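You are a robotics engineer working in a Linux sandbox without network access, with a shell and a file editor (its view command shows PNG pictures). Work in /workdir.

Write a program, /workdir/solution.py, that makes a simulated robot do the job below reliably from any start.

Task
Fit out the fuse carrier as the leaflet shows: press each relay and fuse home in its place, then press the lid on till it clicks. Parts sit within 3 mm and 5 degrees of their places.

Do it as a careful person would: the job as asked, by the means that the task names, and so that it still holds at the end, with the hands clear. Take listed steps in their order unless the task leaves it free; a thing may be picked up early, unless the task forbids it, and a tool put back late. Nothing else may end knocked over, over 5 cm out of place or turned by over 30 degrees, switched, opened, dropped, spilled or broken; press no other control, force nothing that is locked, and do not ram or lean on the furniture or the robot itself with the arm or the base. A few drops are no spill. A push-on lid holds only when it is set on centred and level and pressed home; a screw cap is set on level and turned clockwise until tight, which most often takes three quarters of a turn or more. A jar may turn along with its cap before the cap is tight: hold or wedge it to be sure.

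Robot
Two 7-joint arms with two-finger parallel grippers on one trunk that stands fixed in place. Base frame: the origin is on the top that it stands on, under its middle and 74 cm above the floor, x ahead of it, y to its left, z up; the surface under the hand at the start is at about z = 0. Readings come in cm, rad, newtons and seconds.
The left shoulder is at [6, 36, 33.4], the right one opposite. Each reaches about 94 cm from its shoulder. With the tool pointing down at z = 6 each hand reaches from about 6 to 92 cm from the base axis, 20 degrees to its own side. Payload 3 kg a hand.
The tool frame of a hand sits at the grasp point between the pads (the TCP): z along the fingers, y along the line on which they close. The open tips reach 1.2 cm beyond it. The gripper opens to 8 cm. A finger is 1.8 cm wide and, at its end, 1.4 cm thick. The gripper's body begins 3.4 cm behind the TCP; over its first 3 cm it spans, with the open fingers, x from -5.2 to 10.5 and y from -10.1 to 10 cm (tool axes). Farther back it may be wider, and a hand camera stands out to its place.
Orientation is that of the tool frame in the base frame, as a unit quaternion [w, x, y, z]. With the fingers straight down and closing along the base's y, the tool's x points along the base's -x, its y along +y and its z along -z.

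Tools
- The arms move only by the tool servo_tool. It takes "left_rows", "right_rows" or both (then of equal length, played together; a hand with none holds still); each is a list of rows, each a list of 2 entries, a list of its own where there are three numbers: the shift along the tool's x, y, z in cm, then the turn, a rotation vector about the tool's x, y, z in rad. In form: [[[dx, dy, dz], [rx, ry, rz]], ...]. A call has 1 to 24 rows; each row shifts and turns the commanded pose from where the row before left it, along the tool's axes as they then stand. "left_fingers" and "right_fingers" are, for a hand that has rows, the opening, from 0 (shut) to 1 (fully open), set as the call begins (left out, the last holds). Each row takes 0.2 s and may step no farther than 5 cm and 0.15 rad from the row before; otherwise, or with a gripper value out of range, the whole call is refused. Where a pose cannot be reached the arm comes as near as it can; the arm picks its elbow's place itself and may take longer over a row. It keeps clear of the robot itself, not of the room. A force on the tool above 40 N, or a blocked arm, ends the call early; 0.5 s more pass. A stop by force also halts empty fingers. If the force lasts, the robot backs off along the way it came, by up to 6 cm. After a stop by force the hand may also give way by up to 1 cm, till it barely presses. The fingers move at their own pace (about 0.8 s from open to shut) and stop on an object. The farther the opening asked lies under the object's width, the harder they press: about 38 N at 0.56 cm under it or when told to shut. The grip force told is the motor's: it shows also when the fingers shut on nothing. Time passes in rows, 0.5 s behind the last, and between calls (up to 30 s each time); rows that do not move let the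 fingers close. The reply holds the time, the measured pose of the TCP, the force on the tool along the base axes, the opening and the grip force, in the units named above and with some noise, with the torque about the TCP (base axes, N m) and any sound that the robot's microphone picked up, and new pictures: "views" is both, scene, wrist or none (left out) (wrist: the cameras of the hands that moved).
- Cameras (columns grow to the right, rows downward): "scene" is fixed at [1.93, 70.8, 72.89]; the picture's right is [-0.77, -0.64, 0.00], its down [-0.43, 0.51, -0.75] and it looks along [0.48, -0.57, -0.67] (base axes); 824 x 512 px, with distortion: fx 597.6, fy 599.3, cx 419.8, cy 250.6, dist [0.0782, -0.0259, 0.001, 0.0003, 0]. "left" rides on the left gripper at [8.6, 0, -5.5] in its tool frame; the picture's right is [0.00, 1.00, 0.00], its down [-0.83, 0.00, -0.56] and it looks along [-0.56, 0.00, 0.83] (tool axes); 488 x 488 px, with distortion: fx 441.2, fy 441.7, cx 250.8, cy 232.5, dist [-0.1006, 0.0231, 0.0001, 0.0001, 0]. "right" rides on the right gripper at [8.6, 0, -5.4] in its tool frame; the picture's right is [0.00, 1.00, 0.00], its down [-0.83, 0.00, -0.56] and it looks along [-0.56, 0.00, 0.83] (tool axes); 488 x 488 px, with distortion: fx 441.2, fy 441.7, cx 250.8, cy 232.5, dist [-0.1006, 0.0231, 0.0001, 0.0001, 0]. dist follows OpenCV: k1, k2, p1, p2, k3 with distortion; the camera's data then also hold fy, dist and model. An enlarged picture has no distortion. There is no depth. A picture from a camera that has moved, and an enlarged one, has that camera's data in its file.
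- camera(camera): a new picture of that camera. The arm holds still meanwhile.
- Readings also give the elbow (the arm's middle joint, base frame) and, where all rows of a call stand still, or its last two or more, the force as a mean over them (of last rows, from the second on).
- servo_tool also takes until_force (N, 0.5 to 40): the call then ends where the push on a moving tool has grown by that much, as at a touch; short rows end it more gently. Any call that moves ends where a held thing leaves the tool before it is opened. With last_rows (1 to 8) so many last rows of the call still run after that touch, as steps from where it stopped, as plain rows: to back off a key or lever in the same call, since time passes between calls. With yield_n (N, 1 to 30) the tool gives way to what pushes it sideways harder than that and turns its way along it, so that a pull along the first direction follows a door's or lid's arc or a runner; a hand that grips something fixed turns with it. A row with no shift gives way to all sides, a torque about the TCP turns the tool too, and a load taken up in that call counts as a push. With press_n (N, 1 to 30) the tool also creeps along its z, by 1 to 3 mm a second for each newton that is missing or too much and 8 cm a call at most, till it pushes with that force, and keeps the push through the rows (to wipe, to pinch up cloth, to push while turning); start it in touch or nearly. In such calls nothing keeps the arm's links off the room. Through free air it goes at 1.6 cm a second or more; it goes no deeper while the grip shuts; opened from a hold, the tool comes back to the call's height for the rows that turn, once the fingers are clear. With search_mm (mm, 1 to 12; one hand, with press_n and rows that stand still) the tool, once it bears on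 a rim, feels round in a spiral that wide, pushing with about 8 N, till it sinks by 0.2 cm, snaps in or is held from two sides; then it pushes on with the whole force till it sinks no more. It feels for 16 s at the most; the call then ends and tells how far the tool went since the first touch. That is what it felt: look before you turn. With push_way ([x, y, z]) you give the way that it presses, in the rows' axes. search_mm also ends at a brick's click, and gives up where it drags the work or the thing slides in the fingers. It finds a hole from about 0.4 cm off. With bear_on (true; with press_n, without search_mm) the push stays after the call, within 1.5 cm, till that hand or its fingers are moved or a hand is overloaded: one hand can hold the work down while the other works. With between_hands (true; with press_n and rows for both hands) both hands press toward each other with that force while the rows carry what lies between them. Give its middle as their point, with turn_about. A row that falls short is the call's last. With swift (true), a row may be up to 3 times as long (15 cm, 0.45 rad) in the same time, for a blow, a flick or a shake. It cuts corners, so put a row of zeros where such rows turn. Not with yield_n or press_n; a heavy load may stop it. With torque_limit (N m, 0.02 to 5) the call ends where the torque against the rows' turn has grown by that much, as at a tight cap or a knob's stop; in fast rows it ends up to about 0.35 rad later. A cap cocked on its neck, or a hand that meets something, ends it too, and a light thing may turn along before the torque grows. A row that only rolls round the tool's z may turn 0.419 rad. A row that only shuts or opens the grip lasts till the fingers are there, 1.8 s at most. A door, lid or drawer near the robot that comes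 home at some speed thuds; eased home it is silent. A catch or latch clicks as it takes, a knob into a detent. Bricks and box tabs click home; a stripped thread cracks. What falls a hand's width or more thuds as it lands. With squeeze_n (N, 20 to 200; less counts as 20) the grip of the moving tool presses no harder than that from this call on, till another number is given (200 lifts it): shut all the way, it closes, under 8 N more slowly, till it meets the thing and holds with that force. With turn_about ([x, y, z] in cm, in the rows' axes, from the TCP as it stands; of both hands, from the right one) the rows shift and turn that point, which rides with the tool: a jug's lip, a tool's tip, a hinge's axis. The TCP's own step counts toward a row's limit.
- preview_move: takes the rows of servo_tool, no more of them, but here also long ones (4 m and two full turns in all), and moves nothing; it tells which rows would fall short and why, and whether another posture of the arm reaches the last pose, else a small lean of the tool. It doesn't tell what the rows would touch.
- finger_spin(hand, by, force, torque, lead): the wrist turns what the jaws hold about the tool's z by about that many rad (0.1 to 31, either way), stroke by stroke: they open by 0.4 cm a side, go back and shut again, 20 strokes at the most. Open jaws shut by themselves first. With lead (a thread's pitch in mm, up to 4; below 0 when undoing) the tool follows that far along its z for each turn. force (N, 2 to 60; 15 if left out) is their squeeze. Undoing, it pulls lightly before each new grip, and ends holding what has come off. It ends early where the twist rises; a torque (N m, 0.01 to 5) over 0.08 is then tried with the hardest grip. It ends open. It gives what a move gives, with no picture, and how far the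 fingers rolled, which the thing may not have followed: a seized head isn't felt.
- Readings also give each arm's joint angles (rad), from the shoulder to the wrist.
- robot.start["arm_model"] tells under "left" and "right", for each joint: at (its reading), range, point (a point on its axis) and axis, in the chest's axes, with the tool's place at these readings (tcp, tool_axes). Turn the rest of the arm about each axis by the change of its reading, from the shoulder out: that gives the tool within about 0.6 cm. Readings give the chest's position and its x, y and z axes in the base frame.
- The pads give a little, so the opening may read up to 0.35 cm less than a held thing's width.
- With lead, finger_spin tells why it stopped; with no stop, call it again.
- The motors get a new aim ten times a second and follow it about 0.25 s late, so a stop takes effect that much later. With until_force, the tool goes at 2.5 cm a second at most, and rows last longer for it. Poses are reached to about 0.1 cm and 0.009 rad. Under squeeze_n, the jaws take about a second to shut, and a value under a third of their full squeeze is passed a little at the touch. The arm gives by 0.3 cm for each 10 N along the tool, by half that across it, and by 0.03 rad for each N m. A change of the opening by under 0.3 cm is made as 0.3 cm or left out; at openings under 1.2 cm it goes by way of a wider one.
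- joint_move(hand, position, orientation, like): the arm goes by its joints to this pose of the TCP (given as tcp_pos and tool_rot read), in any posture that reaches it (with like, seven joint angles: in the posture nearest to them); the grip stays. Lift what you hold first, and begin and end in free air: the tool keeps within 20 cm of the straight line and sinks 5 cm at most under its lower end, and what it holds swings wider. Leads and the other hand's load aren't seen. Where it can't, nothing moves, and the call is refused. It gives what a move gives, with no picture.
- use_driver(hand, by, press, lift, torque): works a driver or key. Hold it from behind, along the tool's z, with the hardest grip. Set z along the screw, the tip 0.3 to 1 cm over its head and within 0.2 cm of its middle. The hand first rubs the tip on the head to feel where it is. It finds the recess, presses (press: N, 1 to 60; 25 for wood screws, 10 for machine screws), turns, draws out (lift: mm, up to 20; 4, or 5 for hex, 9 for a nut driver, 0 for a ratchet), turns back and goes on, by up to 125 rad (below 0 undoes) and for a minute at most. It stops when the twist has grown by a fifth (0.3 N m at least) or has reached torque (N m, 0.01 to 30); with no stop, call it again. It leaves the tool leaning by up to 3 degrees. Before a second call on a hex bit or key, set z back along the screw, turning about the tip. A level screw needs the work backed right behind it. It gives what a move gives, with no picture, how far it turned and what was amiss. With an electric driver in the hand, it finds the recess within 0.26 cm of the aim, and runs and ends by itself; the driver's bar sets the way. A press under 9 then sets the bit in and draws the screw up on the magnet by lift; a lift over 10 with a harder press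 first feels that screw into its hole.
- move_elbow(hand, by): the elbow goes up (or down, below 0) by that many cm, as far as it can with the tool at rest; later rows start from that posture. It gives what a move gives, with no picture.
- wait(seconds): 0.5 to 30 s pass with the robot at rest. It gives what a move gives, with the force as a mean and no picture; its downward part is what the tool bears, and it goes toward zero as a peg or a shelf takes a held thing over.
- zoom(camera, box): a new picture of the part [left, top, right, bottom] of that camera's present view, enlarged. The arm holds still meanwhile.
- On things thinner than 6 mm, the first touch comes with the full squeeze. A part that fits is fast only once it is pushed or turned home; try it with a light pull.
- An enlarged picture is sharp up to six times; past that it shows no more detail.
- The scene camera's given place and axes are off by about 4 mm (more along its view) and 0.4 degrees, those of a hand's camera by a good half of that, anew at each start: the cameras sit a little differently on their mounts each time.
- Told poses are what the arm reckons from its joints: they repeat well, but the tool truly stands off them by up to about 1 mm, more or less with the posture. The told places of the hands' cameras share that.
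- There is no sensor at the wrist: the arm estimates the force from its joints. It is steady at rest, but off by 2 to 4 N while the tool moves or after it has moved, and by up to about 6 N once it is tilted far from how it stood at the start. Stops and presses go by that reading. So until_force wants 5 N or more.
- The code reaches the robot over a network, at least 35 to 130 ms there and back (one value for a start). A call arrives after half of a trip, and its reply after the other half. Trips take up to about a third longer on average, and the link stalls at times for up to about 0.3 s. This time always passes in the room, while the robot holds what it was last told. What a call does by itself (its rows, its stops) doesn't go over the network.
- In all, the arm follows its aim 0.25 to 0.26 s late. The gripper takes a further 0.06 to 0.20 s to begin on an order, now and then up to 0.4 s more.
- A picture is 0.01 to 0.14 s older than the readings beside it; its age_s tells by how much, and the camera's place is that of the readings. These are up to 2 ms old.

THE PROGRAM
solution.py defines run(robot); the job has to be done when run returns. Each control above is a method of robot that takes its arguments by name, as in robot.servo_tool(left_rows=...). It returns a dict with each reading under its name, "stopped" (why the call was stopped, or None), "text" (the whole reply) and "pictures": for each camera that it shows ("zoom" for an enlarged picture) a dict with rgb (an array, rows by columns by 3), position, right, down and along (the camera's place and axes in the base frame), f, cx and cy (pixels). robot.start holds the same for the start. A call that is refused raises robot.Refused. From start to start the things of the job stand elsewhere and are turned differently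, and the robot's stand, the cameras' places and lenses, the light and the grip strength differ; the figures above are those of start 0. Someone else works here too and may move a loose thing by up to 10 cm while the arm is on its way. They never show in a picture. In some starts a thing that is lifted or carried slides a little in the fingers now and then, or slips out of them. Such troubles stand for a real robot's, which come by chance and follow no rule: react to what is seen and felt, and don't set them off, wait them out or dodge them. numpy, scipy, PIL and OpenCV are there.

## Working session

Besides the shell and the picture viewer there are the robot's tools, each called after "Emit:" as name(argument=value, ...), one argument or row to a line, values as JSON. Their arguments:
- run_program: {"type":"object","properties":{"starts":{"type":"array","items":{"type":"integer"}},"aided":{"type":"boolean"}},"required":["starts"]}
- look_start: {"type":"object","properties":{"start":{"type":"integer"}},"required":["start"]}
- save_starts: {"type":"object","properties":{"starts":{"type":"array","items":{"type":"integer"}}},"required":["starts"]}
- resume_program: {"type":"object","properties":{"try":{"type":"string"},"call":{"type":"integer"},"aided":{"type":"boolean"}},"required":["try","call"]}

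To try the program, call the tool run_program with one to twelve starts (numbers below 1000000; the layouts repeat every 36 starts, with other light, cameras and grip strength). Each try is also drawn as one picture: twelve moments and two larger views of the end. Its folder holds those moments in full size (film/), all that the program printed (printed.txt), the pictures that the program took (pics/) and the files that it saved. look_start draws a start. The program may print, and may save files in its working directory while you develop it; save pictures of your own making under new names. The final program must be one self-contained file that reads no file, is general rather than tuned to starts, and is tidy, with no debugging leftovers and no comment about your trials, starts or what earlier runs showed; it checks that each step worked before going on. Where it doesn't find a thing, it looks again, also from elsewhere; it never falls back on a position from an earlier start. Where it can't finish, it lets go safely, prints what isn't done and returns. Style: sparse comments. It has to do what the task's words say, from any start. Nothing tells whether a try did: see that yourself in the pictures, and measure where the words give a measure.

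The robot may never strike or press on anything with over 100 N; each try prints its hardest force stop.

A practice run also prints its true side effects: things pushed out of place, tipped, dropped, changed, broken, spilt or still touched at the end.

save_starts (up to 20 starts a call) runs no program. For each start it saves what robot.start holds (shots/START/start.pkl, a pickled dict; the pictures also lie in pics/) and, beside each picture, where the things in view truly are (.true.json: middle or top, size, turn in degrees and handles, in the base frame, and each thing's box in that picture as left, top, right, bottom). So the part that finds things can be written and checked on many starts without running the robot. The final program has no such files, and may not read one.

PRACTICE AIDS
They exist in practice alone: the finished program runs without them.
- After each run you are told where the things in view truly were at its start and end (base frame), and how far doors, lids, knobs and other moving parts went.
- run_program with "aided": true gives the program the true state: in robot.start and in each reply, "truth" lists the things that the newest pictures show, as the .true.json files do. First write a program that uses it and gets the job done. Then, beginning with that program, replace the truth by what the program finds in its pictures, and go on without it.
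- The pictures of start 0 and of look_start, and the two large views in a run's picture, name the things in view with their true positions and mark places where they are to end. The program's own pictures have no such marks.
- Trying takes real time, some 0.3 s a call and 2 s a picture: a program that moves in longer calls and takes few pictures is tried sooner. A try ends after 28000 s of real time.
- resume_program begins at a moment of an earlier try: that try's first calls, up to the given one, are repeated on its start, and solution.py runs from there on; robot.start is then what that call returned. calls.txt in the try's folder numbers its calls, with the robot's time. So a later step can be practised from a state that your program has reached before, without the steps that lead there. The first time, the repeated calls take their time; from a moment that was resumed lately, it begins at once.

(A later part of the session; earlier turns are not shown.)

View /workdir/runs/021_start0/film.png

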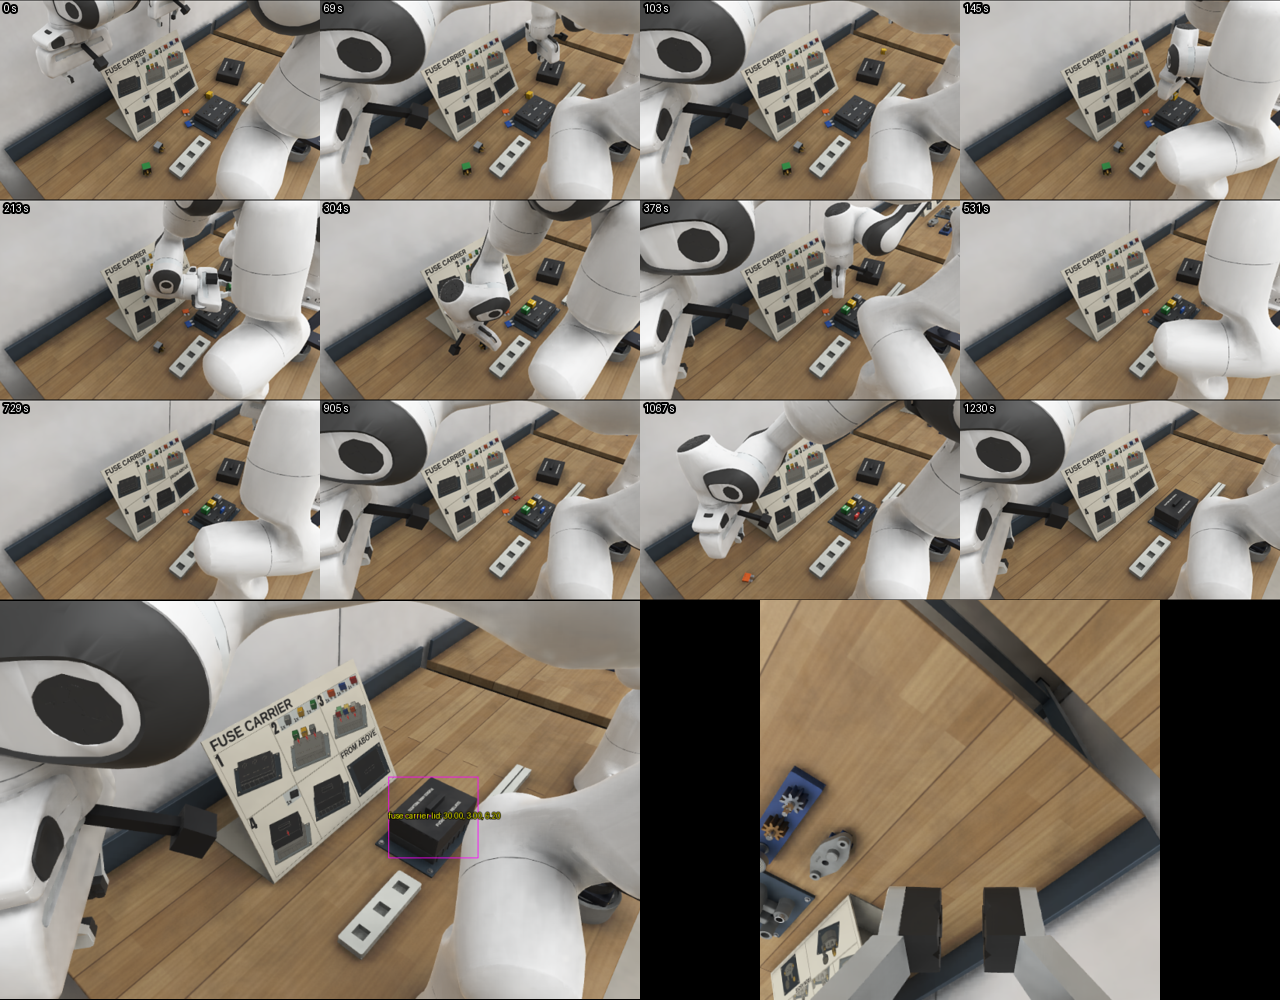

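```bash
cd /workdir; cat > lg.sh <<'E'
#!/bin/sh
# ./lg.sh RUNDIRPREFIX : condensed log
for d in runs/$1*; do echo "#### $d"; grep -v '^  \[' $d/printed.txt | grep -v '^-- call\|^== find\|^   plan_meet\|^   plan_put\|again2' | sed 's/np.float64//g; s/array//g' | cut -c1-${2:-150}; done
E
chmod +x lg.sh; ./lg.sh 021 130 | grep -v "^   #.*examine" | head -230
```

```text
#### runs/021_start0
== survey
== pick_up yellow FUEL relay
   plan_pick 0.3s ('right', (3.5), ([38.37, -5.77,  2.55]), 11, (4.4))
   #10 again yellow r1.04 [38.81 -5.73  1.53] tilt 79 | err [ 0.01 -0.03  0.03] tilt 79
   plan_pick 0.3s ('right', (3.5), ([38.31, -5.72,  2.54]), 11, (4.4))
   #11 held yellow r1.04 [40.08 -5.72  8.53] tilt 78 | err [-0.02 -0.02 -0.07] tilt 79 | slid [ 0.04 -0.06  0.01] [ 1.63  0.42 -0.
== put_down yellow FUEL relay
== pick_up yellow FUEL relay
   plan_pick 0.5s ('right', (1.0), ([ 44.  , -52.29,   2.26]), 15, (4.4))
   #14 again yellow r0.87 [ 44.27 -52.73   1.3 ] tilt 90 | err [-0.03 -0.03 -0.1 ] tilt 90
   plan_pick 0.3s ('right', (0.7), ([ 44.05, -52.34,   1.86]), 15, (4.4))
   #15 held yellow r0.62 [ 45.2  -54.46   8.29] tilt 90 | err [ 0.   -0.06 -0.11] tilt 90 | slid [-0.03  0.01  0.05] [0.3  0.28 0.
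== hand_over yellow FUEL relay
   #16 held yellow r-0.02 [32.92  0.21 22.68] tilt 15 | err [ 0.02  0.01 -0.02] tilt 15 | slid [ 0.01  0.03 -0.01] [ 0.18 -0.26  0
   #17 offer yellow r1.09 [32.82  0.1  22.76] tilt 15 | err [-0.08 -0.1   0.06] tilt 15
   #18 held yellow r1.01 [32.87  0.12 22.69] tilt 15 | err [-0.03 -0.08 -0.01] tilt 15 | slid [ 0.06 -0.01 -0.08] [-0.   -0.09 -0.
== insert yellow FUEL relay
   #19 held yellow r1.06 [32.26  2.98  9.95] tilt 1 | err [ 0.06 -0.12  0.05] tilt 0 | slid [ 0.01 -0.    0.04] [ 0.13 -1.16  0.08
   carrier left 6 [29.99  2.93  4.44] [ 0.11 -0.02 -0.14]
   #21 seated yellow r1.14 [32.45  2.94  5.22] tilt 1 | err [ 0.05 -0.06  0.02] tilt 1
== pick_up green FAN relay
   plan_pick 3.9s ('left', (2.3), ([34.21, 41.06,  2.27]), 15, (4.4))
   #26 again green r0.70 [34.19 41.21  1.3 ] tilt 90 | err [ 0.19  0.11 -0.1 ] tilt 90
   plan_pick 4.0s ('left', (2.2), ([34.27, 41.15,  2.19]), 15, (4.4))
   #27 held green r0.46 [32.46 42.26  8.53] tilt 91 | err [0.06 0.06 0.03] tilt 90 | slid [ 0.03 -0.11  0.  ] [-0.82 -0.21  0.23]
== hand_over green FAN relay
   REFUSED joint_move it found no way there; nothing moved [-0.33 -0.29  0.4   2.44 -0.46  0.98 -0.46]
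   REFUSED joint_move it found no way there; nothing moved [-0.75 -0.08  0.43  2.64 -1.28  0.38  0.18]
   REFUSED joint_move it found no way there; nothing moved [ 0.25  0.19  0.1   2.57  1.    1.78 -2.82]
   #28 held green r0.35 [23.84  8.82 21.75] tilt 14 | err [ 0.04 -0.08  0.15] tilt 14 | slid [-0.04  0.05  0.01] [1.14 0.19 0.08]
   #29 offer green r1.00 [23.88  8.96 21.56] tilt 14 | err [ 0.08  0.06 -0.04] tilt 14
   #30 held green r1.04 [23.88  8.96 21.5 ] tilt 14 | err [ 0.08  0.06 -0.1 ] tilt 14 | slid [ 0.01  0.   -0.06] [ 0.17 -0.31 -0.1
== insert green FAN relay
   #31 held green r1.01 [32.41  7.52 10.01] tilt 1 | err [ 0.11  0.02 -0.19] tilt 0 | slid [ 0.02  0.02 -0.04] [ 0.28 -0.55  0.08]
   carrier right 4 [29.97  3.02  4.36] [ 0.17 -0.   -0.3 ]
   #33 seated green r0.98 [32.4   7.65  5.11] tilt 0 | err [-0.    0.05 -0.09] tilt 0
== pick_up grey HORN relay
   plan_pick 4.4s ('right', (1.3), ([36.89, 31.48,  2.27]), 15, (4.4))
   #36 again grey r0.80 [36.69 31.52  1.32] tilt 89 | err [ 0.09  0.02 -0.08] tilt 90
   plan_pick 2.0s ('right', (1.1), ([36.77, 31.53,  2.21]), 15, (4.4))
Trying again: the grey HORN relay has slipped out
== pick_up grey HORN relay
   plan_pick 4.5s ('left', (1.7), ([36.3 , 29.34,  2.  ]), 20, (4.4))
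   #39 again grey r0.77 [36.36 29.33  1.41] tilt 90 | err [ 0.06 -0.07  0.01] tilt 90
   plan_pick 3.9s ('left', (1.5), ([36.34, 28.93,  1.99]), 20, (4.4))
   #40 held grey r0.74 [36.51 31.84  8.18] tilt 89 | err [ 0.01 -0.16 -0.02] tilt 90 | slid [0.04 0.08 0.09] [ 1.13  0.02 -0.33]
== hand_over grey HORN relay
   #41 held grey r0.46 [23.83  8.89 21.78] tilt 15 | err [-0.07 -0.11  0.18] tilt 16 | slid [-0.02 -0.01  0.  ] [-0.41  0.08 -0.07
   #42 offer grey r0.79 [23.96  9.   21.6 ] tilt 17 | err [ 0.06  0.   -0.  ] tilt 16
   #43 held grey r0.53 [23.94  9.04 21.5 ] tilt 16 | err [ 0.04  0.04 -0.1 ] tilt 16 | slid [ 0.04  0.03 -0.11] [ 0.38 -0.15 -0.17
== insert grey HORN relay
   #44 held grey r1.18 [32.26 -1.59  9.95] tilt 2 | err [-0.04  0.01 -0.05] tilt 0 | slid [-0.17 -0.01  0.07] [-0.01  2.22 -0.07]
   carrier right 4 [30.01  3.01  4.35] [ 0.11  0.12 -0.37]
   #46 seated grey r1.07 [32.39 -1.57  5.14] tilt 2 | err [-0.01  0.03 -0.06] tilt 0
== pick_up blue 60 A fuse
   plan_pick 0.5s ('right', (5.3), ([35.74, 14.83,  1.79]), 24, (4.5))
   #50 again blue r1.02 [35.25 13.9   0.8 ] tilt 104 | err [-0.05 -0.2  -0.  ] tilt 101
   plan_pick 0.4s ('right', (5.4), ([35.65, 14.71,  1.74]), 23, (4.5))
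   #51 held blue r0.61 [36.34 16.7   7.74] tilt 100 | err [ 0.04 -0.1  -0.16] tilt 101 | slid [0.09 0.01 0.16] [ 0.21 -3.    0.19]
== put_down blue 60 A fuse
== pick_up blue 60 A fuse
   plan_pick 0.8s ('right', (2.3), ([35.97, 23.87,  1.57]), 15, (4.5))
   #54 again blue r0.98 [35.73 23.53  0.35] tilt 89 | err [ 0.03 -0.07 -0.05] tilt 87
   plan_pick 0.6s ('right', (2.2), ([35.91, 23.84,  1.56]), 15, (4.5))
   #55 held blue r0.70 [34.72 21.86  7.32] tilt 89 | err [ 0.02 -0.04 -0.08] tilt 87 | slid [ 0.1  -0.01  0.07] [-0.04 -0.77 -0.07
== hand_over blue 60 A fuse
   REFUSED joint_move it found no way there; nothing moved [-0.12  0.23  0.54  2.51  1.42  1.5  -2.7 ]
   #56 held blue r0.53 [32.83  0.23 22.37] tilt 14 | err [ 0.03  0.03 -0.03] tilt 12 | slid [ 0.16  0.02 -0.01] [ 0.21 -1.2   0.06
   #57 offer blue r1.11 [32.76  0.13 22.43] tilt 13 | err [-0.04 -0.07  0.03] tilt 12
   #58 held blue r0.84 [32.65  0.21 22.41] tilt 13 | err [-0.05 -0.19  0.01] tilt 12 | slid [-0.01  0.05  0.01] [ 0.28 -0.09  0.07
== insert blue 60 A fuse
   #59 held blue r0.69 [27.2   3.03  9.63] tilt 0 | err [-0.1   0.03  0.03] tilt 1 | slid [-0.02  0.03  0.  ] [0.08 0.24 0.04]
   carrier left 4 [29.96  2.93  4.44] [ 0.03  0.11 -0.19]
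   #61 seated blue r0.86 [27.19  2.96  4.92] tilt 0 | err [-0.01 -0.04  0.02] tilt 0
   REFUSED joint_move it found no way there; nothing moved [ 1.27  0.27  0.15  2.06 -0.16  0.93 -0.58]
   REFUSED joint_move it found no way there; nothing moved [ 1.27  0.27  0.15  2.06 -0.16  0.93 -0.58]
   REFUSED joint_move it found no way there; nothing moved [ 0.76  0.34  0.68  2.05 -0.36  0.97 -0.44]
   REFUSED joint_move it found no way there; nothing moved [ 1.76  0.28 -0.36  2.06  0.01  0.92 -0.7 ]
   REFUSED joint_move it found no way there; nothing moved [ 1.38  0.27  0.01  2.1  -0.1   0.9  -0.61]
   REFUSED joint_move it found no way there; nothing moved [ 0.34  0.62  1.19  2.01 -0.74  1.13 -0.2 ]
   REFUSED joint_move it found no way there; nothing moved [ 0.64  0.36  0.79  2.11 -0.44  1.04 -0.41]
   REFUSED joint_move it found no way there; nothing moved [ 0.2   1.14  1.52  1.96 -1.18  1.51  0.02]
   REFUSED joint_move it found no way there; nothing moved [ 0.28  1.02  1.3   1.87 -0.94  1.45 -0.07]
the left arm could not travel: the left hand fell short by 1.9 cm (None)
   REFUSED joint_move it found no way there; nothing moved [ 1.01  0.29  0.43  2.05 -0.17  0.97 -0.04]
   REFUSED joint_move it found no way there; nothing moved [ 1.51  0.27 -0.09  2.06  0.    0.96 -0.16]
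   REFUSED joint_move it found no way there; nothing moved [ 1.21  0.26  0.2   2.08 -0.1   0.97 -0.08]
   REFUSED joint_move it found no way there; nothing moved [ 0.53  0.44  0.95  2.04 -0.43  1.03  0.14]
   REFUSED joint_move it found no way there; nothing moved [ 0.72  0.34  0.72  2.07 -0.32  1.01  0.07]
   REFUSED joint_move it found no way there; nothing moved [ 2.03  0.33 -0.64  2.05  0.2   0.97 -0.3 ]
   REFUSED joint_move it found no way there; nothing moved [ 1.47  0.29 -0.08  2.07 -0.    0.98 -0.15]
   REFUSED joint_move it found no way there; nothing moved [ 1.19  0.27  0.21  2.09 -0.11  0.98 -0.07]
   REFUSED joint_move it found no way there; nothing moved [ 0.22  0.94  1.42  1.98 -0.96  1.34  0.46]
   REFUSED joint_move it found no way there; nothing moved [ 0.22  0.94  1.42  1.98 -0.96  1.34  0.46]
the left arm could not travel: the left hand fell short by 4.7 cm (None)
   REFUSED joint_move it found no way there; nothing moved [ 1.18  0.28  0.24  2.06 -0.26  0.87 -1.04]
   REFUSED joint_move it found no way there; nothing moved [ 0.77  0.41  0.65  2.05 -0.43  0.99 -0.4 ]
   REFUSED joint_move it found no way there; nothing moved [ 0.57  0.48  0.86  2.04 -0.51  1.04 -0.08]
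   REFUSED joint_move it found no way there; nothing moved [ 0.74  0.07  0.59  1.95 -0.27  0.95 -0.02]
   REFUSED joint_move it found no way there; nothing moved [ 0.55  0.31  0.83  1.99 -0.43  1.03  0.1 ]
   REFUSED joint_move it found no way there; nothing moved [ 0.74  0.07  0.59  1.95 -0.27  0.95 -0.02]
   REFUSED joint_move it found no way there; nothing moved [ 0.53  0.26  0.85  1.97 -0.44  1.02  0.09]
   REFUSED joint_move it found no way there; nothing moved [ 0.66  0.38  0.79  2.05 -0.5   0.94 -0.88]
   REFUSED joint_move it found no way there; nothing moved [ 0.49  0.41  0.95  2.01 -0.55  1.02 -0.33]
   REFUSED joint_move it found no way there; nothing moved [ 0.4   0.43  1.04  2.   -0.58  1.06 -0.06]
   REFUSED joint_move it found no way there; nothing moved [ 0.49  0.41  0.95  2.01 -0.55  1.02 -0.33]
   REFUSED joint_move it found no way there; nothing moved [ 0.7   0.34  0.71  2.02 -0.43  0.99 -0.29]
   REFUSED joint_move it found no way there; nothing moved [ 0.27  0.76  1.29  2.   -0.94  1.19 -0.62]
   REFUSED joint_move it found no way there; nothing moved [ 0.27  0.76  1.29  2.   -0.94  1.19 -0.62]
   REFUSED joint_move it found no way there; nothing moved [ 0.2   1.31  1.61  1.96 -1.38  1.63 -0.46]
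   REFUSED joint_move it found no way there; nothing moved [ 0.2   1.31  1.61  1.96 -1.38  1.63 -0.46]
   REFUSED joint_move it found no way there; nothing moved [ 0.21  1.08  1.44  1.96 -1.18  1.45 -0.54]
the left arm could not travel: the left hand fell short by 3.7 cm (None)
   REFUSED joint_move it found no way there; nothing moved [ 1.03  0.29  0.4   2.06 -0.32  0.89 -1.  ]
   REFUSED joint_move it found no way there; nothing moved [ 1.03  0.29  0.4   2.06 -0.32  0.89 -1.  ]
   REFUSED joint_move it found no way there; nothing moved [ 1.58  0.27 -0.18  2.07 -0.11  0.86 -1.14]
   REFUSED joint_move it found no way there; nothing moved [ 1.2   0.23  0.18  2.02 -0.32  0.8  -1.01]
   REFUSED joint_move it found no way there; nothing moved [ 0.53  0.44  0.93  2.04 -0.59  0.98 -0.82]
   REFUSED joint_move it found no way there; nothing moved [ 0.68  0.32  0.73  2.   -0.56  0.86 -0.85]
   REFUSED joint_move it found no way there; nothing moved [ 2.08  0.35 -0.7   2.07  0.12  0.86 -1.3 ]
   REFUSED joint_move it found no way there; nothing moved [ 1.45  0.27 -0.09  2.02 -0.2   0.8  -1.09]
   REFUSED joint_move it found no way there; nothing moved [ 1.13  0.23  0.22  1.99 -0.36  0.77 -0.98]
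   REFUSED joint_move it found no way there; nothing moved [ 0.22  0.96  1.42  1.98 -1.11  1.34 -0.54]
   REFUSED joint_move it found no way there; nothing moved [ 0.22  0.96  1.42  1.98 -1.11  1.34 -0.54]
the left arm could not travel: the left hand fell short by 4.7 cm (None)
   REFUSED joint_move it found no way there; nothing moved [ 0.5   0.41  0.95  2.08 -0.56  1.13 -0.87]
   REFUSED joint_move it found no way there; nothing moved [ 1.52  0.27 -0.12  2.06 -0.07  0.93 -0.64]
   REFUSED joint_move it found no way there; nothing moved [ 1.52  0.27 -0.12  2.06 -0.07  0.93 -0.64]
   REFUSED joint_move it found no way there; nothing moved [ 0.53  0.44  0.94  2.04 -0.51  1.02 -0.34]
   REFUSED joint_move it found no way there; nothing moved [ 0.84  0.29  0.57  1.96 -0.28  1.   -0.54]
   REFUSED joint_move it found no way there; nothing moved [ 2.02  0.33 -0.64  2.06  0.13  0.93 -0.78]
   REFUSED joint_move it found no way there; nothing moved [ 1.58  0.23 -0.22  1.97  0.04  0.96 -0.76]
   REFUSED joint_move it found no way there; nothing moved [ 1.36  0.19 -0.01  1.93 -0.    0.97 -0.76]
   REFUSED joint_move it found no way there; nothing moved [ 0.22  0.95  1.42  1.98 -1.03  1.36 -0.04]
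   REFUSED joint_move it found no way there; nothing moved [ 0.3   0.86  1.2   1.88 -0.81  1.34 -0.13]
   REFUSED joint_move it found no way there; nothing moved [ 0.22  0.95  1.42  1.98 -1.03  1.36 -0.04]
the left arm could not travel: the left hand fell short by 5.7 cm (None)
   REFUSED joint_move it found no way there; nothing moved [ 1.01  0.29  0.43  2.05 -0.17  0.97 -0.04]
   REFUSED joint_move it found no way there; nothing moved [ 1.51  0.27 -0.09  2.06  0.    0.96 -0.16]
   REFUSED joint_move it found no way there; nothing moved [ 1.22  0.24  0.19  2.07 -0.07  0.98 -0.12]
   REFUSED joint_move it found no way there; nothing moved [ 0.53  0.44  0.95  2.04 -0.43  1.03  0.14]
   REFUSED joint_move it found no way there; nothing moved [ 0.73  0.33  0.71  2.06 -0.29  1.02  0.03]
   REFUSED joint_move it found no way there; nothing moved [ 2.03  0.33 -0.64  2.05  0.2   0.97 -0.3 ]
   REFUSED joint_move it found no way there; nothing moved [ 1.48  0.27 -0.09  2.07  0.03  0.99 -0.19]
   REFUSED joint_move it found no way there; nothing moved [ 1.21  0.24  0.19  2.08 -0.05  1.   -0.14]
   REFUSED joint_move it found no way there; nothing moved [ 0.22  0.94  1.42  1.98 -0.96  1.34  0.46]
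   REFUSED joint_move it found no way there; nothing moved [ 0.22  0.94  1.42  1.98 -0.96  1.34  0.46]
   REFUSED joint_move it found no way there; nothing moved [ 0.28  0.74  1.21  2.01 -0.78  1.23  0.33]
the left arm could not travel: the left hand fell short by 1.5 cm (None)
== pick_up red 50 A fuse
   plan_pick 0.3s ('left', (3.0), ([ 15.28, -21.72,   1.6 ]), 15, (4.5))
   #64 again red r1.12 [ 15.35 -21.68   0.45] tilt 89 | err [-0.05 -0.08  0.05] tilt 87
   plan_pick 0.3s ('left', (3.0), ([ 14.96, -21.7 ,   1.62]), 16, (4.5))
   PV left hand would fall short: row 5 (row 5: the arm would meet the robot's body; short by 0.7 cm and 0.0 rad; no clear posture
Trying again: the left arm cannot get there
   REFUSED joint_move it found no way there; nothing moved [ 1.34  0.27  0.07  2.07 -0.2   0.87 -1.08]
   REFUSED joint_move it found no way there; nothing moved [ 1.13  0.41  0.24  2.05 -0.05  0.76 -1.47]
   REFUSED joint_move it found no way there; nothing moved [ 0.83  0.33  0.61  2.05 -0.4   0.91 -0.94]
   REFUSED joint_move it found no way there; nothing moved [ 0.94  0.39  0.46  2.05 -0.22  0.82 -1.25]
   REFUSED joint_move it found no way there; nothing moved [ 1.87  0.3  -0.48  2.07  0.01  0.85 -1.22]
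   REFUSED joint_move it found no way there; nothing moved [ 1.46  0.37 -0.08  2.06 -0.01  0.79 -1.39]
   REFUSED joint_move it found no way there; nothing moved [ 1.26  0.41  0.11  2.06 -0.02  0.76 -1.48]
   REFUSED joint_move it found no way there; nothing moved [ 0.38  0.57  1.13  2.02 -0.75  1.06 -0.72]
   REFUSED joint_move it found no way there; nothing moved [ 0.68  0.43  0.73  2.08 -0.36  0.92 -1.18]
   REFUSED joint_move it found no way there; nothing moved [ 0.68  0.43  0.73  2.08 -0.36  0.92 -1.18]
   REFUSED joint_move it found no way there; nothing moved [ 0.21  1.1   1.5   1.97 -1.22  1.45 -0.5 ]
   REFUSED joint_move it found no way there; nothing moved [ 0.27  0.88  1.28  2.   -1.    1.29 -0.71]
the left arm could not travel: the left hand fell short by 3.2 cm (None)
   REFUSED joint_move it found no way there; nothing moved [ 1.03  0.29  0.4   2.05 -0.24  0.95 -0.52]
   REFUSED joint_move it found no way there; nothing moved [ 0.69  0.47  0.73  2.04 -0.51  1.03 -0.71]
   REFUSED joint_move it found no way there; nothing moved [ 0.72  0.14  0.68  1.95 -0.36  0.98 -0.75]
   REFUSED joint_move it found no way there; nothing moved [ 0.72  0.14  0.68  1.95 -0.36  0.98 -0.75]
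   REFUSED joint_move it found no way there; nothing moved [ 0.53  0.43  0.94  2.04 -0.51  1.02 -0.34]
   REFUSED joint_move it found no way there; nothing moved [ 0.53  0.37  0.91  2.01 -0.51  1.02 -0.56]
   REFUSED joint_move it found no way there; nothing moved [ 2.03  0.33 -0.64  2.06  0.13  0.93 -0.78]
   REFUSED joint_move it found no way there; nothing moved [ 2.03  0.33 -0.64  2.06  0.13  0.93 -0.78]
   REFUSED joint_move it found no way there; nothing moved [ 1.8   0.14 -0.45  2.11  0.08  0.89 -0.85]
   REFUSED joint_move it found no way there; nothing moved [ 2.03  0.33 -0.64  2.06  0.13  0.93 -0.78]
   REFUSED joint_move it found no way there; nothing moved [ 1.8   0.22 -0.43  2.09  0.09  0.91 -0.8 ]
   REFUSED joint_move it found no way there; nothing moved [ 0.22  0.95  1.42  1.98 -1.03  1.36 -0.04]
   REFUSED joint_move it found no way there; nothing moved [ 0.35  0.84  1.13  1.89 -0.78  1.32 -0.15]
the left arm could not travel: the left hand fell short by 0.7 cm (None)
   REFUSED joint_move it found no way there; nothing moved [ 0.92  0.14  0.46  2.13 -0.1   1.03 -0.14]
   REFUSED joint_move it found no way there; nothing moved [ 0.71  0.4   0.68  2.01 -0.33  1.12 -0.21]
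   REFUSED joint_move it found no way there; nothing moved [ 0.91  0.41  0.49  2.02 -0.26  1.11 -0.23]
   REFUSED joint_move it found no way there; nothing moved [ 0.61  0.48  0.78  2.   -0.4   1.19 -0.26]
   REFUSED joint_move it found no way there; nothing moved [ 0.91  0.41  0.49  2.02 -0.26  1.11 -0.23]
   REFUSED joint_move it found no way there; nothing moved [ 0.66  0.51  0.75  2.   -0.41  1.19 -0.2 ]
   REFUSED joint_move it found no way there; nothing moved [ 0.53  0.43  0.95  2.04 -0.43  1.03  0.14]
   REFUSED joint_move it found no way there; nothing moved [ 2.03  0.33 -0.64  2.05  0.2   0.98 -0.3 ]
   REFUSED joint_move it found no way there; nothing moved [ 2.03  0.33 -0.64  2.05  0.2   0.98 -0.3 ]
   REFUSED joint_move it found no way there; nothing moved [ 1.71  0.28 -0.36  2.03  0.12  1.   -0.25]
   REFUSED joint_move it found no way there; nothing moved [ 0.22  0.94  1.42  1.98 -0.95  1.34  0.46]
   REFUSED joint_move it found no way there; nothing moved [ 0.33  0.84  1.16  1.89 -0.73  1.32  0.37]
   REFUSED joint_move it found no way there; nothing moved [ 0.65  0.69  0.84  1.96 -0.53  1.23  0.22]
   REFUSED joint_move it found no way there; nothing moved [ 0.86  0.56  0.56  1.94 -0.32  1.17  0.09]
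the left arm could not travel: the left hand fell short by 5.5 cm (None)
   REFUSED joint_move it found no way there; nothing moved [ 1.17  0.27  0.26  2.06 -0.11  0.96 -0.08]
   REFUSED joint_move it found no way there; nothing moved [ 1.68  0.27 -0.27  2.06  0.06  0.96 -0.2 ]
   REFUSED joint_move it found no way there; nothing moved [ 1.37  0.35 -0.    1.99 -0.02  1.04 -0.11]
   REFUSED joint_move it found no way there; nothing moved [ 0.65  0.37  0.81  2.05 -0.34  1.    0.08]
   REFUSED joint_move it found no way there; nothing moved [ 0.86  0.4   0.54  1.99 -0.22  1.06  0.03]
   REFUSED joint_move it found no way there; nothing moved [ 0.26  0.77  1.31  2.   -0.81  1.22  0.38]
   REFUSED joint_move it found no way there; nothing moved [ 0.26  0.77  1.31  2.   -0.81  1.22  0.38]
   REFUSED joint_move it found no way there; nothing moved [ 0.26  0.77  1.31  2.   -0.81  1.22  0.38]
   REFUSED joint_move it found no way there; nothing moved [ 0.2   1.31  1.61  1.95 -1.24  1.62  0.58]
   REFUSED joint_move it found no way there; nothing moved [ 0.15  0.96  1.47  1.98 -0.92  1.45  0.43]
   REFUSED joint_move it found no way there; nothing moved [ 0.2   1.31  1.61  1.95 -1.24  1.62  0.58]
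   REFUSED joint_move it found no way there; nothing moved [ 0.21  0.98  1.44  1.98 -0.94  1.44  0.42]
the left arm could not travel: the left hand fell short by 3.1 cm (None)
   REFUSED joint_move it found no way there; nothing moved [ 1.03  0.29  0.4   2.05 -0.24  0.95 -0.52]
   REFUSED joint_move it found no way there; nothing moved [ 1.53  0.27 -0.12  2.06 -0.07  0.93 -0.64]
   REFUSED joint_move it found no way there; nothing moved [ 1.23  0.24  0.18  2.08 -0.15  0.95 -0.6 ]
   REFUSED joint_move it found no way there; nothing moved [ 0.53  0.43  0.94  2.04 -0.51  1.02 -0.34]
   REFUSED joint_move it found no way there; nothing moved [ 0.73  0.32  0.71  2.07 -0.37  1.   -0.45]
   REFUSED joint_move it found no way there; nothing moved [ 2.03  0.33 -0.64  2.06  0.13  0.93 -0.78]
   REFUSED joint_move it found no way there; nothing moved [ 1.48  0.27 -0.09  2.08 -0.05  0.95 -0.67]
   REFUSED joint_move it found no way there; nothing moved [ 1.2   0.24  0.19  2.09 -0.13  0.96 -0.61]
   REFUSED joint_move it found no way there; nothing moved [ 0.22  0.95  1.42  1.98 -1.03  1.36 -0.04]
   REFUSED joint_move it found no way there; nothing moved [ 0.22  0.95  1.42  1.98 -1.03  1.36 -0.04]
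   REFUSED joint_move it found no way there; nothing moved [ 0.3   0.74  1.2   2.01 -0.85  1.23 -0.17]
the left arm could not travel: the left hand fell short by 1.9 cm (None)
   REFUSED joint_move it found no way there; nothing moved [ 1.1   0.28  0.32  2.06 -0.29  0.88 -1.02]
   REFUSED joint_move it found no way there; nothing moved [ 0.76  0.41  0.66  2.05 -0.47  0.99 -0.66]
   REFUSED joint_move it found no way there; nothing moved [ 0.62  0.4   0.84  2.04 -0.53  0.95 -0.86]
   REFUSED joint_move it found no way there; nothing moved [ 0.51  0.47  0.92  2.04 -0.59  1.02 -0.58]
   REFUSED joint_move it found no way there; nothing moved [ 1.66  0.28 -0.26  2.07 -0.08  0.85 -1.16]
   REFUSED joint_move it found no way there; nothing moved [ 1.34  0.12  0.02  1.99  0.01  0.94 -0.93]
   REFUSED joint_move it found no way there; nothing moved [ 0.24  0.85  1.36  1.99 -1.02  1.26 -0.58]
```

```bash
cd /workdir && grep -n "" runs/021_start0/printed.txt | grep -v REFUSED | sed -n '/seated blue/,/seated red/p' | cut -c1-190 | awk 'NR<30 || NR>150' | head -120
```

```text
289:   #61 seated blue r0.86 [27.19  2.96  4.92] tilt 0 | err [-0.01 -0.04  0.02] tilt 0
290:-- call 272
291:-- call 272
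292:== find red 50 A fuse
294:  [484] jo l  [23.2, -9.63, 15.08] F [0.0, 1.6, -1.0] g 1.19  
296:  [489] se l {'until': 15.0} [17.48, -17.59, 19.08] F [1.7, -1.7, -0.2] g 1.19  left hand out of reach, approached as far as the arm can: row 4 (row 4: the arm would meet the other arm; 
297:  [490] se l {'until': 15.0} [17.49, -17.58, 19.09] F [1.3, -1.6, -0.3] g 1.19  left hand out of reach, approached as far as the arm can: row 1 (row 1: the arm would meet the other arm; 
298:  [491] se l {'until': 15.0} [17.49, -17.58, 19.09] F [1.4, -1.8, -0.4] g 1.19  left hand out of reach, approached as far as the arm can: row 1 (row 1: the arm would meet the other arm; 
300:  [492] se l {'until': 15.0} [17.49, -17.58, 19.09] F [1.3, -1.8, -0.3] g 1.19  left hand out of reach, approached as far as the arm can: row 1 (row 1: the arm would meet the other arm; 
301:  [492] se l {'until': 15.0} [17.49, -17.58, 19.09] F [1.5, -1.7, -0.3] g 1.19  left hand out of reach, approached as far as the arm can: row 1 (row 1: the arm would meet the other arm; 
302:  [493] se l {'until': 15.0} [17.49, -17.58, 19.09] F [1.4, -1.6, -0.4] g 1.19  left hand out of reach, approached as far as the arm can: row 1 (row 1: the arm would meet the other arm; 
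305:  [494] se l {'until': 15.0} [17.49, -17.58, 19.09] F [1.4, -1.8, -0.4] g 1.19  left hand out of reach, approached as far as the arm can: row 1 (row 1: the arm would meet the other arm; 
306:  [495] se l {'until': 15.0} [17.49, -17.58, 19.09] F [1.2, -1.7, -0.3] g 1.19  left hand out of reach, approached as far as the arm can: row 1 (row 1: the arm would meet the other arm; 
307:  [496] se l {'until': 15.0} [17.49, -17.58, 19.09] F [1.4, -1.6, -0.4] g 1.19  left hand out of reach, approached as far as the arm can: row 1 (row 1: the arm would meet the other arm; 
308:  [497] jo l  [19.79, -14.44, 23.62] F [0.2, -2.0, 0.1] g 1.19  
311:  [500] se l {'until': 15.0} [17.49, -15.43, 18.82] F [-0.2, -1.4, 1.2] g 1.19  left hand out of reach, approached as far as the arm can: row 2 (row 2: the arm would meet the other arm; 
312:  [501] se l {'until': 15.0} [17.49, -15.43, 18.82] F [-0.2, -1.6, 0.9] g 1.19  left hand out of reach, approached as far as the arm can: row 1 (row 1: the arm would meet the other arm; 
313:  [502] se l {'until': 15.0} [17.49, -15.43, 18.82] F [-0.4, -1.7, 0.9] g 1.19  left hand out of reach, approached as far as the arm can: row 1 (row 1: the arm would meet the other arm; 
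314:  [504] jo l  [35.87, -18.01, 16.88] F [-1.3, 0.1, -0.5] g 1.19  
315:  [505] jo l  [23.53, -17.34, 13.34] F [-0.2, -0.4, -0.1] g 1.19  
318:  [507] se l {'until': 15.0} [20.65, -17.82, 14.53] F [-0.1, -0.4, 0.1] g 1.19  left hand out of reach, approached as far as the arm can: row 2 (row 2: the arm would meet the other arm; 
319:  [508] se l {'until': 15.0} [20.65, -17.82, 14.53] F [-0.2, -0.3, 0.1] g 1.19  left hand out of reach, approached as far as the arm can: row 1 (row 1: the arm would meet the other arm; 
320:  [509] se l {'until': 15.0} [20.65, -17.82, 14.53] F [0.0, -0.2, 0.0] g 1.19  left hand out of reach, approached as far as the arm can: row 1 (row 1: the arm would meet the other arm; s
321:the left arm could not travel: the left hand fell short by 1.9 cm (None)
322:  [511] jo l  [40.91, 2.93, 24.74] F [0.3, -3.1, -0.7] g 1.19  
324:  [525] se l {'until': 15.0} [17.3, -17.05, 20.23] F [1.6, 1.5, -0.8] g 1.19  left hand out of reach, approached as far as the arm can: row 10 (row 10: the arm would meet the other arm; 
325:  [525] se l {'until': 15.0} [17.31, -17.04, 20.24] F [1.7, 1.4, -0.8] g 1.19  left hand out of reach, approached as far as the arm can: row 1 (row 1: the arm would meet the other arm; s
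326:  [526] se l {'until': 15.0} [17.31, -17.04, 20.24] F [1.8, 1.4, -0.7] g 1.19  left hand out of reach, approached as far as the arm can: row 1 (row 1: the arm would meet the other arm; s
329:  [527] se l {'until': 15.0} [17.31, -17.04, 20.24] F [1.8, 1.5, -0.9] g 1.19  left hand out of reach, approached as far as the arm can: row 1 (row 1: the arm would meet the other arm; s
515:  [673] jo l  [18.89, -17.99, 17.03] F [-1.0, -0.2, -0.5] g 4.55  
518:  [674] jo l  [17.28, -17.69, 15.57] F [1.0, 0.6, 1.3] g 4.55  
520:  [675] se l {'until': 15.0} [16.87, -17.74, 15.56] F [0.8, -0.3, -0.1] g 4.55  left hand out of reach, approached as far as the arm can: row 1 (row 1: the arm would meet the other arm; 
521:  [676] se l {'until': 15.0} [16.88, -17.74, 15.57] F [0.6, -0.3, -0.1] g 4.55  left hand out of reach, approached as far as the arm can: row 1 (row 1: the arm would meet the other arm; 
522:  [677] se l {'until': 15.0} [16.88, -17.74, 15.56] F [0.7, -0.5, 0.1] g 4.55  left hand out of reach, approached as far as the arm can: row 1 (row 1: the arm would meet the other arm; s
523:  [678] jo l  [36.01, -14.02, 21.85] F [0.5, -1.2, 1.0] g 4.55  
524:  [680] jo l  [21.99, -16.23, 14.24] F [0.4, -0.6, 1.0] g 4.55  
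527:  [682] se l {'until': 15.0} [20.63, -16.79, 14.64] F [1.2, -0.1, -1.4] g 4.55  left hand out of reach, approached as far as the arm can: row 1 (row 1: the arm would meet the other arm; 
528:  [682] se l {'until': 15.0} [20.66, -16.78, 14.64] F [1.2, 0.0, -1.3] g 4.55  left hand out of reach, approached as far as the arm can: row 1 (row 1: the arm would meet the other arm; s
529:  [683] se l {'until': 15.0} [20.66, -16.78, 14.64] F [1.3, -0.1, -1.2] g 4.55  left hand out of reach, approached as far as the arm can: row 1 (row 1: the arm would meet the other arm; 
530:the left arm could not travel: the left hand fell short by 3.2 cm (None)
533:  [684] se l {'until': 15.0} [20.66, -16.78, 14.64] F [1.3, -0.1, -1.2] g 4.55  left hand out of reach, approached as far as the arm can: row 1 (row 1: the arm would meet the other arm; 
534:  [685] se l {'until': 15.0} [20.65, -16.78, 14.64] F [1.1, 0.1, -1.0] g 4.55  left hand out of reach, approached as far as the arm can: row 1 (row 1: the arm would meet the other arm; s
535:  [686] se l {'until': 15.0} [20.66, -16.78, 14.64] F [1.3, -0.1, -1.0] g 4.55  left hand out of reach, approached as far as the arm can: row 1 (row 1: the arm would meet the other arm; 
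537:  [687] jo l  [21.85, -19.79, 21.8] F [-0.2, 0.8, -0.8] g 4.55  
539:  [690] se l {'until': 15.0} [21.61, -20.93, 26.19] F [0.0, -0.2, -0.7] g 4.55  left hand out of reach, approached as far as the arm can: row 2 (row 2: the arm would meet the other arm; 
540:  [691] se l {'until': 15.0} [21.61, -20.93, 26.18] F [0.2, -0.2, -0.8] g 4.55  left hand out of reach, approached as far as the arm can: row 1 (row 1: the arm would meet the other arm; 
541:  [692] se l {'until': 15.0} [21.61, -20.93, 26.18] F [0.0, -0.2, -0.6] g 4.55  left hand out of reach, approached as far as the arm can: row 1 (row 1: the arm would meet the other arm; 
544:  [693] se l {'until': 15.0} [21.39, -20.87, 25.95] F [1.3, -1.1, 0.6] g 4.55  left hand out of reach, approached as far as the arm can: row 1 (row 1: the arm would meet the other arm; s
545:  [693] se l {'until': 15.0} [21.4, -20.87, 25.96] F [1.6, -1.2, 0.7] g 4.55  left hand out of reach, approached as far as the arm can: row 1 (row 1: the arm would meet the other arm; sh
546:  [694] se l {'until': 15.0} [21.4, -20.87, 25.96] F [1.6, -1.4, 0.6] g 4.55  left hand out of reach, approached as far as the arm can: row 1 (row 1: the arm would meet the other arm; sh
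547:  [696] jo l  [21.24, -12.89, 49.77] F [0.8, -1.1, 0.5] g 4.55  
549:  [698] jo l  [18.96, -18.38, 33.71] F [0.4, -0.1, 0.9] g 4.55  
552:  [702] se l {'until': 15.0} [17.41, -19.28, 26.44] F [1.0, -0.3, 1.2] g 4.55  left hand out of reach, approached as far as the arm can: row 3 (row 3: the arm would meet the other arm; s
553:  [703] se l {'until': 15.0} [17.41, -19.27, 26.44] F [0.9, -0.3, 1.4] g 4.55  left hand out of reach, approached as far as the arm can: row 1 (row 1: the arm would meet the other arm; s
554:  [704] se l {'until': 15.0} [17.42, -19.27, 26.44] F [0.9, -0.3, 1.4] g 4.55  left hand out of reach, approached as far as the arm can: row 1 (row 1: the arm would meet the other arm; s
557:  [704] se l {'until': 15.0} [17.41, -19.27, 26.44] F [0.9, -0.3, 1.6] g 4.55  left hand out of reach, approached as far as the arm can: row 1 (row 1: the arm would meet the other arm; s
558:  [705] se l {'until': 15.0} [17.41, -19.27, 26.44] F [0.8, -0.2, 1.3] g 4.55  left hand out of reach, approached as far as the arm can: row 1 (row 1: the arm would meet the other arm; s
559:  [706] se l {'until': 15.0} [17.42, -19.27, 26.44] F [0.8, -0.6, 1.3] g 4.55  left hand out of reach, approached as far as the arm can: row 1 (row 1: the arm would meet the other arm; s
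560:  [709] jo l  [42.32, -17.11, 20.99] F [-1.6, -0.5, -0.4] g 4.55  
561:  [710] jo l  [26.68, -16.79, 12.62] F [0.1, 0.1, -1.7] g 4.55  
564:  [714] se l {'until': 15.0} [21.0, -17.6, 14.1] F [0.9, 0.4, 0.0] g 4.55  left hand out of reach, approached as far as the arm can: row 2 (row 2: the arm would meet the other arm; short
565:  [714] se l {'until': 15.0} [21.02, -17.6, 14.09] F [1.0, 0.4, 0.1] g 4.55  left hand out of reach, approached as far as the arm can: row 1 (row 1: the arm would meet the other arm; sho
566:  [715] se l {'until': 15.0} [21.02, -17.6, 14.09] F [1.2, 0.3, 0.1] g 4.55  left hand out of reach, approached as far as the arm can: row 1 (row 1: the arm would meet the other arm; sho
567:the left arm could not travel: the left hand fell short by 0.7 cm (None)
570:  [716] se l {'until': 15.0} [20.94, -17.54, 14.33] F [-0.2, -0.2, -0.7] g 4.55  left hand out of reach, approached as far as the arm can: row 1 (row 1: the arm would meet the other arm;
571:  [717] se l {'until': 15.0} [20.93, -17.55, 14.33] F [-0.2, -0.3, -0.8] g 4.55  left hand out of reach, approached as far as the arm can: row 1 (row 1: the arm would meet the other arm;
572:  [718] se l {'until': 15.0} [20.93, -17.55, 14.33] F [-0.1, -0.3, -0.6] g 4.55  left hand out of reach, approached as far as the arm can: row 1 (row 1: the arm would meet the other arm;
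573:  [719] jo l  [22.36, -14.67, 19.43] F [-0.9, -1.5, -0.9] g 4.55  
576:  [722] se l {'until': 15.0} [19.4, -14.68, 16.14] F [-0.1, -0.7, 1.0] g 4.55  
579:  [723] se l {'until': 15.0} [19.42, -14.67, 16.15] F [0.0, -0.7, 1.1] g 4.55  left hand out of reach, approached as far as the arm can: row 1 (row 1: the arm would meet the other arm; s
580:  [724] se l {'until': 15.0} [19.42, -14.67, 16.15] F [0.0, -0.6, 0.9] g 4.55  left hand out of reach, approached as far as the arm can: row 1 (row 1: the arm would meet the other arm; s
581:  [724] se l {'until': 15.0} [19.42, -14.67, 16.15] F [0.0, -0.6, 1.1] g 4.55  left hand out of reach, approached as far as the arm can: row 1 (row 1: the arm would meet the other arm; s
583:  [725] se l {'until': 15.0} [19.42, -14.67, 16.15] F [0.1, -0.5, 1.0] g 4.55  left hand out of reach, approached as far as the arm can: row 1 (row 1: the arm would meet the other arm; s
584:  [726] se l {'until': 15.0} [19.42, -14.67, 16.15] F [0.1, -0.7, 1.2] g 4.55  left hand out of reach, approached as far as the arm can: row 1 (row 1: the arm would meet the other arm; s
585:  [727] se l {'until': 15.0} [19.42, -14.67, 16.15] F [0.1, -0.6, 1.2] g 4.55  left hand out of reach, approached as far as the arm can: row 1 (row 1: the arm would meet the other arm; s
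586:  [729] jo l  [27.16, -18.37, 32.6] F [-0.3, -0.9, -1.4] g 4.55  
588:  [731] jo l  [20.22, -19.21, 24.11] F [0.7, 0.7, 1.1] g 4.55  
591:  [733] se l {'until': 15.0} [18.19, -19.22, 22.11] F [0.9, 0.9, 1.4] g 4.55  left hand out of reach, approached as far as the arm can: row 2 (row 2: the arm would meet the other arm; sh
592:  [734] se l {'until': 15.0} [18.2, -19.21, 22.12] F [0.9, 1.0, 1.3] g 4.55  left hand out of reach, approached as far as the arm can: row 1 (row 1: the arm would meet the other arm; sho
593:  [734] se l {'until': 15.0} [18.2, -19.21, 22.12] F [1.0, 0.8, 1.5] g 4.55  left hand out of reach, approached as far as the arm can: row 1 (row 1: the arm would meet the other arm; sho
594:  [736] jo l  [40.13, -17.03, 21.64] F [-1.8, 0.7, 0.7] g 4.55  
595:  [738] jo l  [25.63, -16.9, 14.05] F [0.1, -0.3, -0.3] g 4.55  
598:  [743] se l {'until': 15.0} [19.39, -17.76, 15.4] F [0.3, 1.1, -0.5] g 4.55  
601:  [744] se l {'until': 15.0} [19.41, -17.75, 15.39] F [0.3, 0.8, -0.5] g 4.55  left hand out of reach, approached as far as the arm can: row 1 (row 1: the arm would meet the other arm; s
602:  [745] se l {'until': 15.0} [19.41, -17.75, 15.4] F [0.3, 0.8, -0.4] g 4.55  left hand out of reach, approached as far as the arm can: row 1 (row 1: the arm would meet the other arm; sh
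603:  [746] se l {'until': 15.0} [19.42, -17.75, 15.4] F [0.6, 0.9, -0.4] g 4.55  left hand out of reach, approached as far as the arm can: row 1 (row 1: the arm would meet the other arm; sh
604:the left arm could not travel: the left hand fell short by 5.5 cm (None)
606:  [747] se l {'until': 15.0} [19.41, -17.75, 15.4] F [0.5, 0.8, -0.6] g 4.55  left hand out of reach, approached as far as the arm can: row 1 (row 1: the arm would meet the other arm; sh
607:  [748] se l {'until': 15.0} [19.42, -17.75, 15.4] F [0.3, 0.7, -0.5] g 4.55  left hand out of reach, approached as far as the arm can: row 1 (row 1: the arm would meet the other arm; sh
608:  [748] se l {'until': 15.0} [19.42, -17.75, 15.4] F [0.5, 0.8, -0.5] g 4.55  left hand out of reach, approached as far as the arm can: row 1 (row 1: the arm would meet the other arm; sh
611:  [749] se l {'until': 15.0} [19.41, -17.75, 15.4] F [0.3, 0.7, -0.5] g 4.55  left hand out of reach, approached as far as the arm can: row 1 (row 1: the arm would meet the other arm; sh
612:  [750] se l {'until': 15.0} [19.41, -17.75, 15.4] F [0.4, 0.8, -0.3] g 4.55  left hand out of reach, approached as far as the arm can: row 1 (row 1: the arm would meet the other arm; sh
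613:  [751] se l {'until': 15.0} [19.42, -17.75, 15.4] F [0.4, 0.6, -0.4] g 4.55  left hand out of reach, approached as far as the arm can: row 1 (row 1: the arm would meet the other arm; sh
616:  [752] se l {'until': 15.0} [19.41, -17.75, 15.4] F [0.2, 0.6, -0.4] g 4.55  left hand out of reach, approached as far as the arm can: row 1 (row 1: the arm would meet the other arm; sh
617:  [753] se l {'until': 15.0} [19.42, -17.75, 15.4] F [0.3, 0.8, -0.6] g 4.55  left hand out of reach, approached as far as the arm can: row 1 (row 1: the arm would meet the other arm; sh
618:  [754] se l {'until': 15.0} [19.42, -17.75, 15.4] F [0.5, 0.6, -0.4] g 4.55  left hand out of reach, approached as far as the arm can: row 1 (row 1: the arm would meet the other arm; sh
619:  [756] jo l  [38.96, -18.37, 30.77] F [-0.4, -0.6, 0.6] g 4.55  
621:  [757] jo l  [26.97, -18.6, 20.43] F [0.4, -0.2, 0.7] g 4.55  
623:  [758] jo l  [20.66, -18.67, 18.84] F [0.7, -0.5, 1.7] g 4.55  
625:  [760] se l {'until': 15.0} [19.59, -18.77, 18.98] F [-0.3, 0.0, 0.0] g 4.55  left hand out of reach, approached as far as the arm can: row 1 (row 1: the arm would meet the other arm; s
626:  [760] se l {'until': 15.0} [19.59, -18.78, 18.99] F [-0.4, 0.1, 0.0] g 4.55  left hand out of reach, approached as far as the arm can: row 1 (row 1: the arm would meet the other arm; s
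627:  [761] se l {'until': 15.0} [19.59, -18.77, 18.99] F [-0.3, 0.0, -0.2] g 4.55  left hand out of reach, approached as far as the arm can: row 1 (row 1: the arm would meet the other arm; 
628:  [762] jo l  [21.48, -15.43, 23.61] F [-1.0, -1.5, -1.1] g 4.55  
631:  [765] se l {'until': 15.0} [17.32, -16.63, 21.24] F [0.0, 0.5, 0.6] g 4.55  
634:  [766] se l {'until': 15.0} [17.29, -16.64, 21.24] F [-0.2, 0.5, 0.4] g 4.55  left hand out of reach, approached as far as the arm can: row 1 (row 1: the arm would meet the other arm; s
635:  [767] se l {'until': 15.0} [17.3, -16.64, 21.24] F [-0.4, 0.4, 0.5] g 4.55  left hand out of reach, approached as far as the arm can: row 1 (row 1: the arm would meet the other arm; sh
636:  [768] se l {'until': 15.0} [17.29, -16.64, 21.24] F [-0.2, 0.6, 0.3] g 4.55  left hand out of reach, approached as far as the arm can: row 1 (row 1: the arm would meet the other arm; s
637:the left arm could not travel: the left hand fell short by 3.1 cm (None)
638:  [770] jo l  [18.53, -16.1, 24.36] F [0.4, 1.9, -1.7] g 4.55  
640:  [772] se l {'until': 15.0} [17.38, -17.61, 22.27] F [1.4, 0.8, 0.3] g 4.55  left hand out of reach, approached as far as the arm can: row 2 (row 2: the arm would meet the other arm; sh
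641:  [773] se l {'until': 15.0} [17.38, -17.61, 22.28] F [1.4, 0.8, 0.4] g 4.55  left hand out of reach, approached as far as the arm can: row 1 (row 1: the arm would meet the other arm; sh
642:  [774] se l {'until': 15.0} [17.38, -17.61, 22.28] F [1.4, 0.8, 0.3] g 4.55  left hand out of reach, approached as far as the arm can: row 1 (row 1: the arm would meet the other arm; sh
645:  [775] se l {'until': 15.0} [17.32, -17.65, 22.19] F [0.8, 1.1, 0.0] g 4.55  left hand out of reach, approached as far as the arm can: row 1 (row 1: the arm would meet the other arm; sh
646:  [776] se l {'until': 15.0} [17.32, -17.65, 22.2] F [0.6, 1.0, 0.1] g 4.55  left hand out of reach, approached as far as the arm can: row 1 (row 1: the arm would meet the other arm; sho
647:  [777] se l {'until': 15.0} [17.32, -17.65, 22.19] F [1.0, 1.1, 0.1] g 4.55  left hand out of reach, approached as far as the arm can: row 1 (row 1: the arm would meet the other arm; sh
650:  [778] se l {'until': 15.0} [17.32, -17.65, 22.19] F [0.9, 0.9, 0.0] g 4.55  left hand out of reach, approached as far as the arm can: row 1 (row 1: the arm would meet the other arm; sh
651:  [778] se l {'until': 15.0} [17.32, -17.65, 22.19] F [0.9, 1.2, -0.1] g 4.55  left hand out of reach, approached as far as the arm can: row 1 (row 1: the arm would meet the other arm; s
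652:  [779] se l {'until': 15.0} [17.32, -17.65, 22.19] F [0.9, 1.1, 0.2] g 4.55  left hand out of reach, approached as far as the arm can: row 1 (row 1: the arm would meet the other arm; sh
656:  [781] se l {'until': 15.0} [17.32, -17.65, 22.19] F [0.7, 1.2, 0.2] g 4.55  left hand out of reach, approached as far as the arm can: row 1 (row 1: the arm would meet the other arm; sh
657:  [782] se l {'until': 15.0} [17.32, -17.65, 22.19] F [0.9, 1.1, 0.0] g 4.55  left hand out of reach, approached as far as the arm can: row 1 (row 1: the arm would meet the other arm; sh
```

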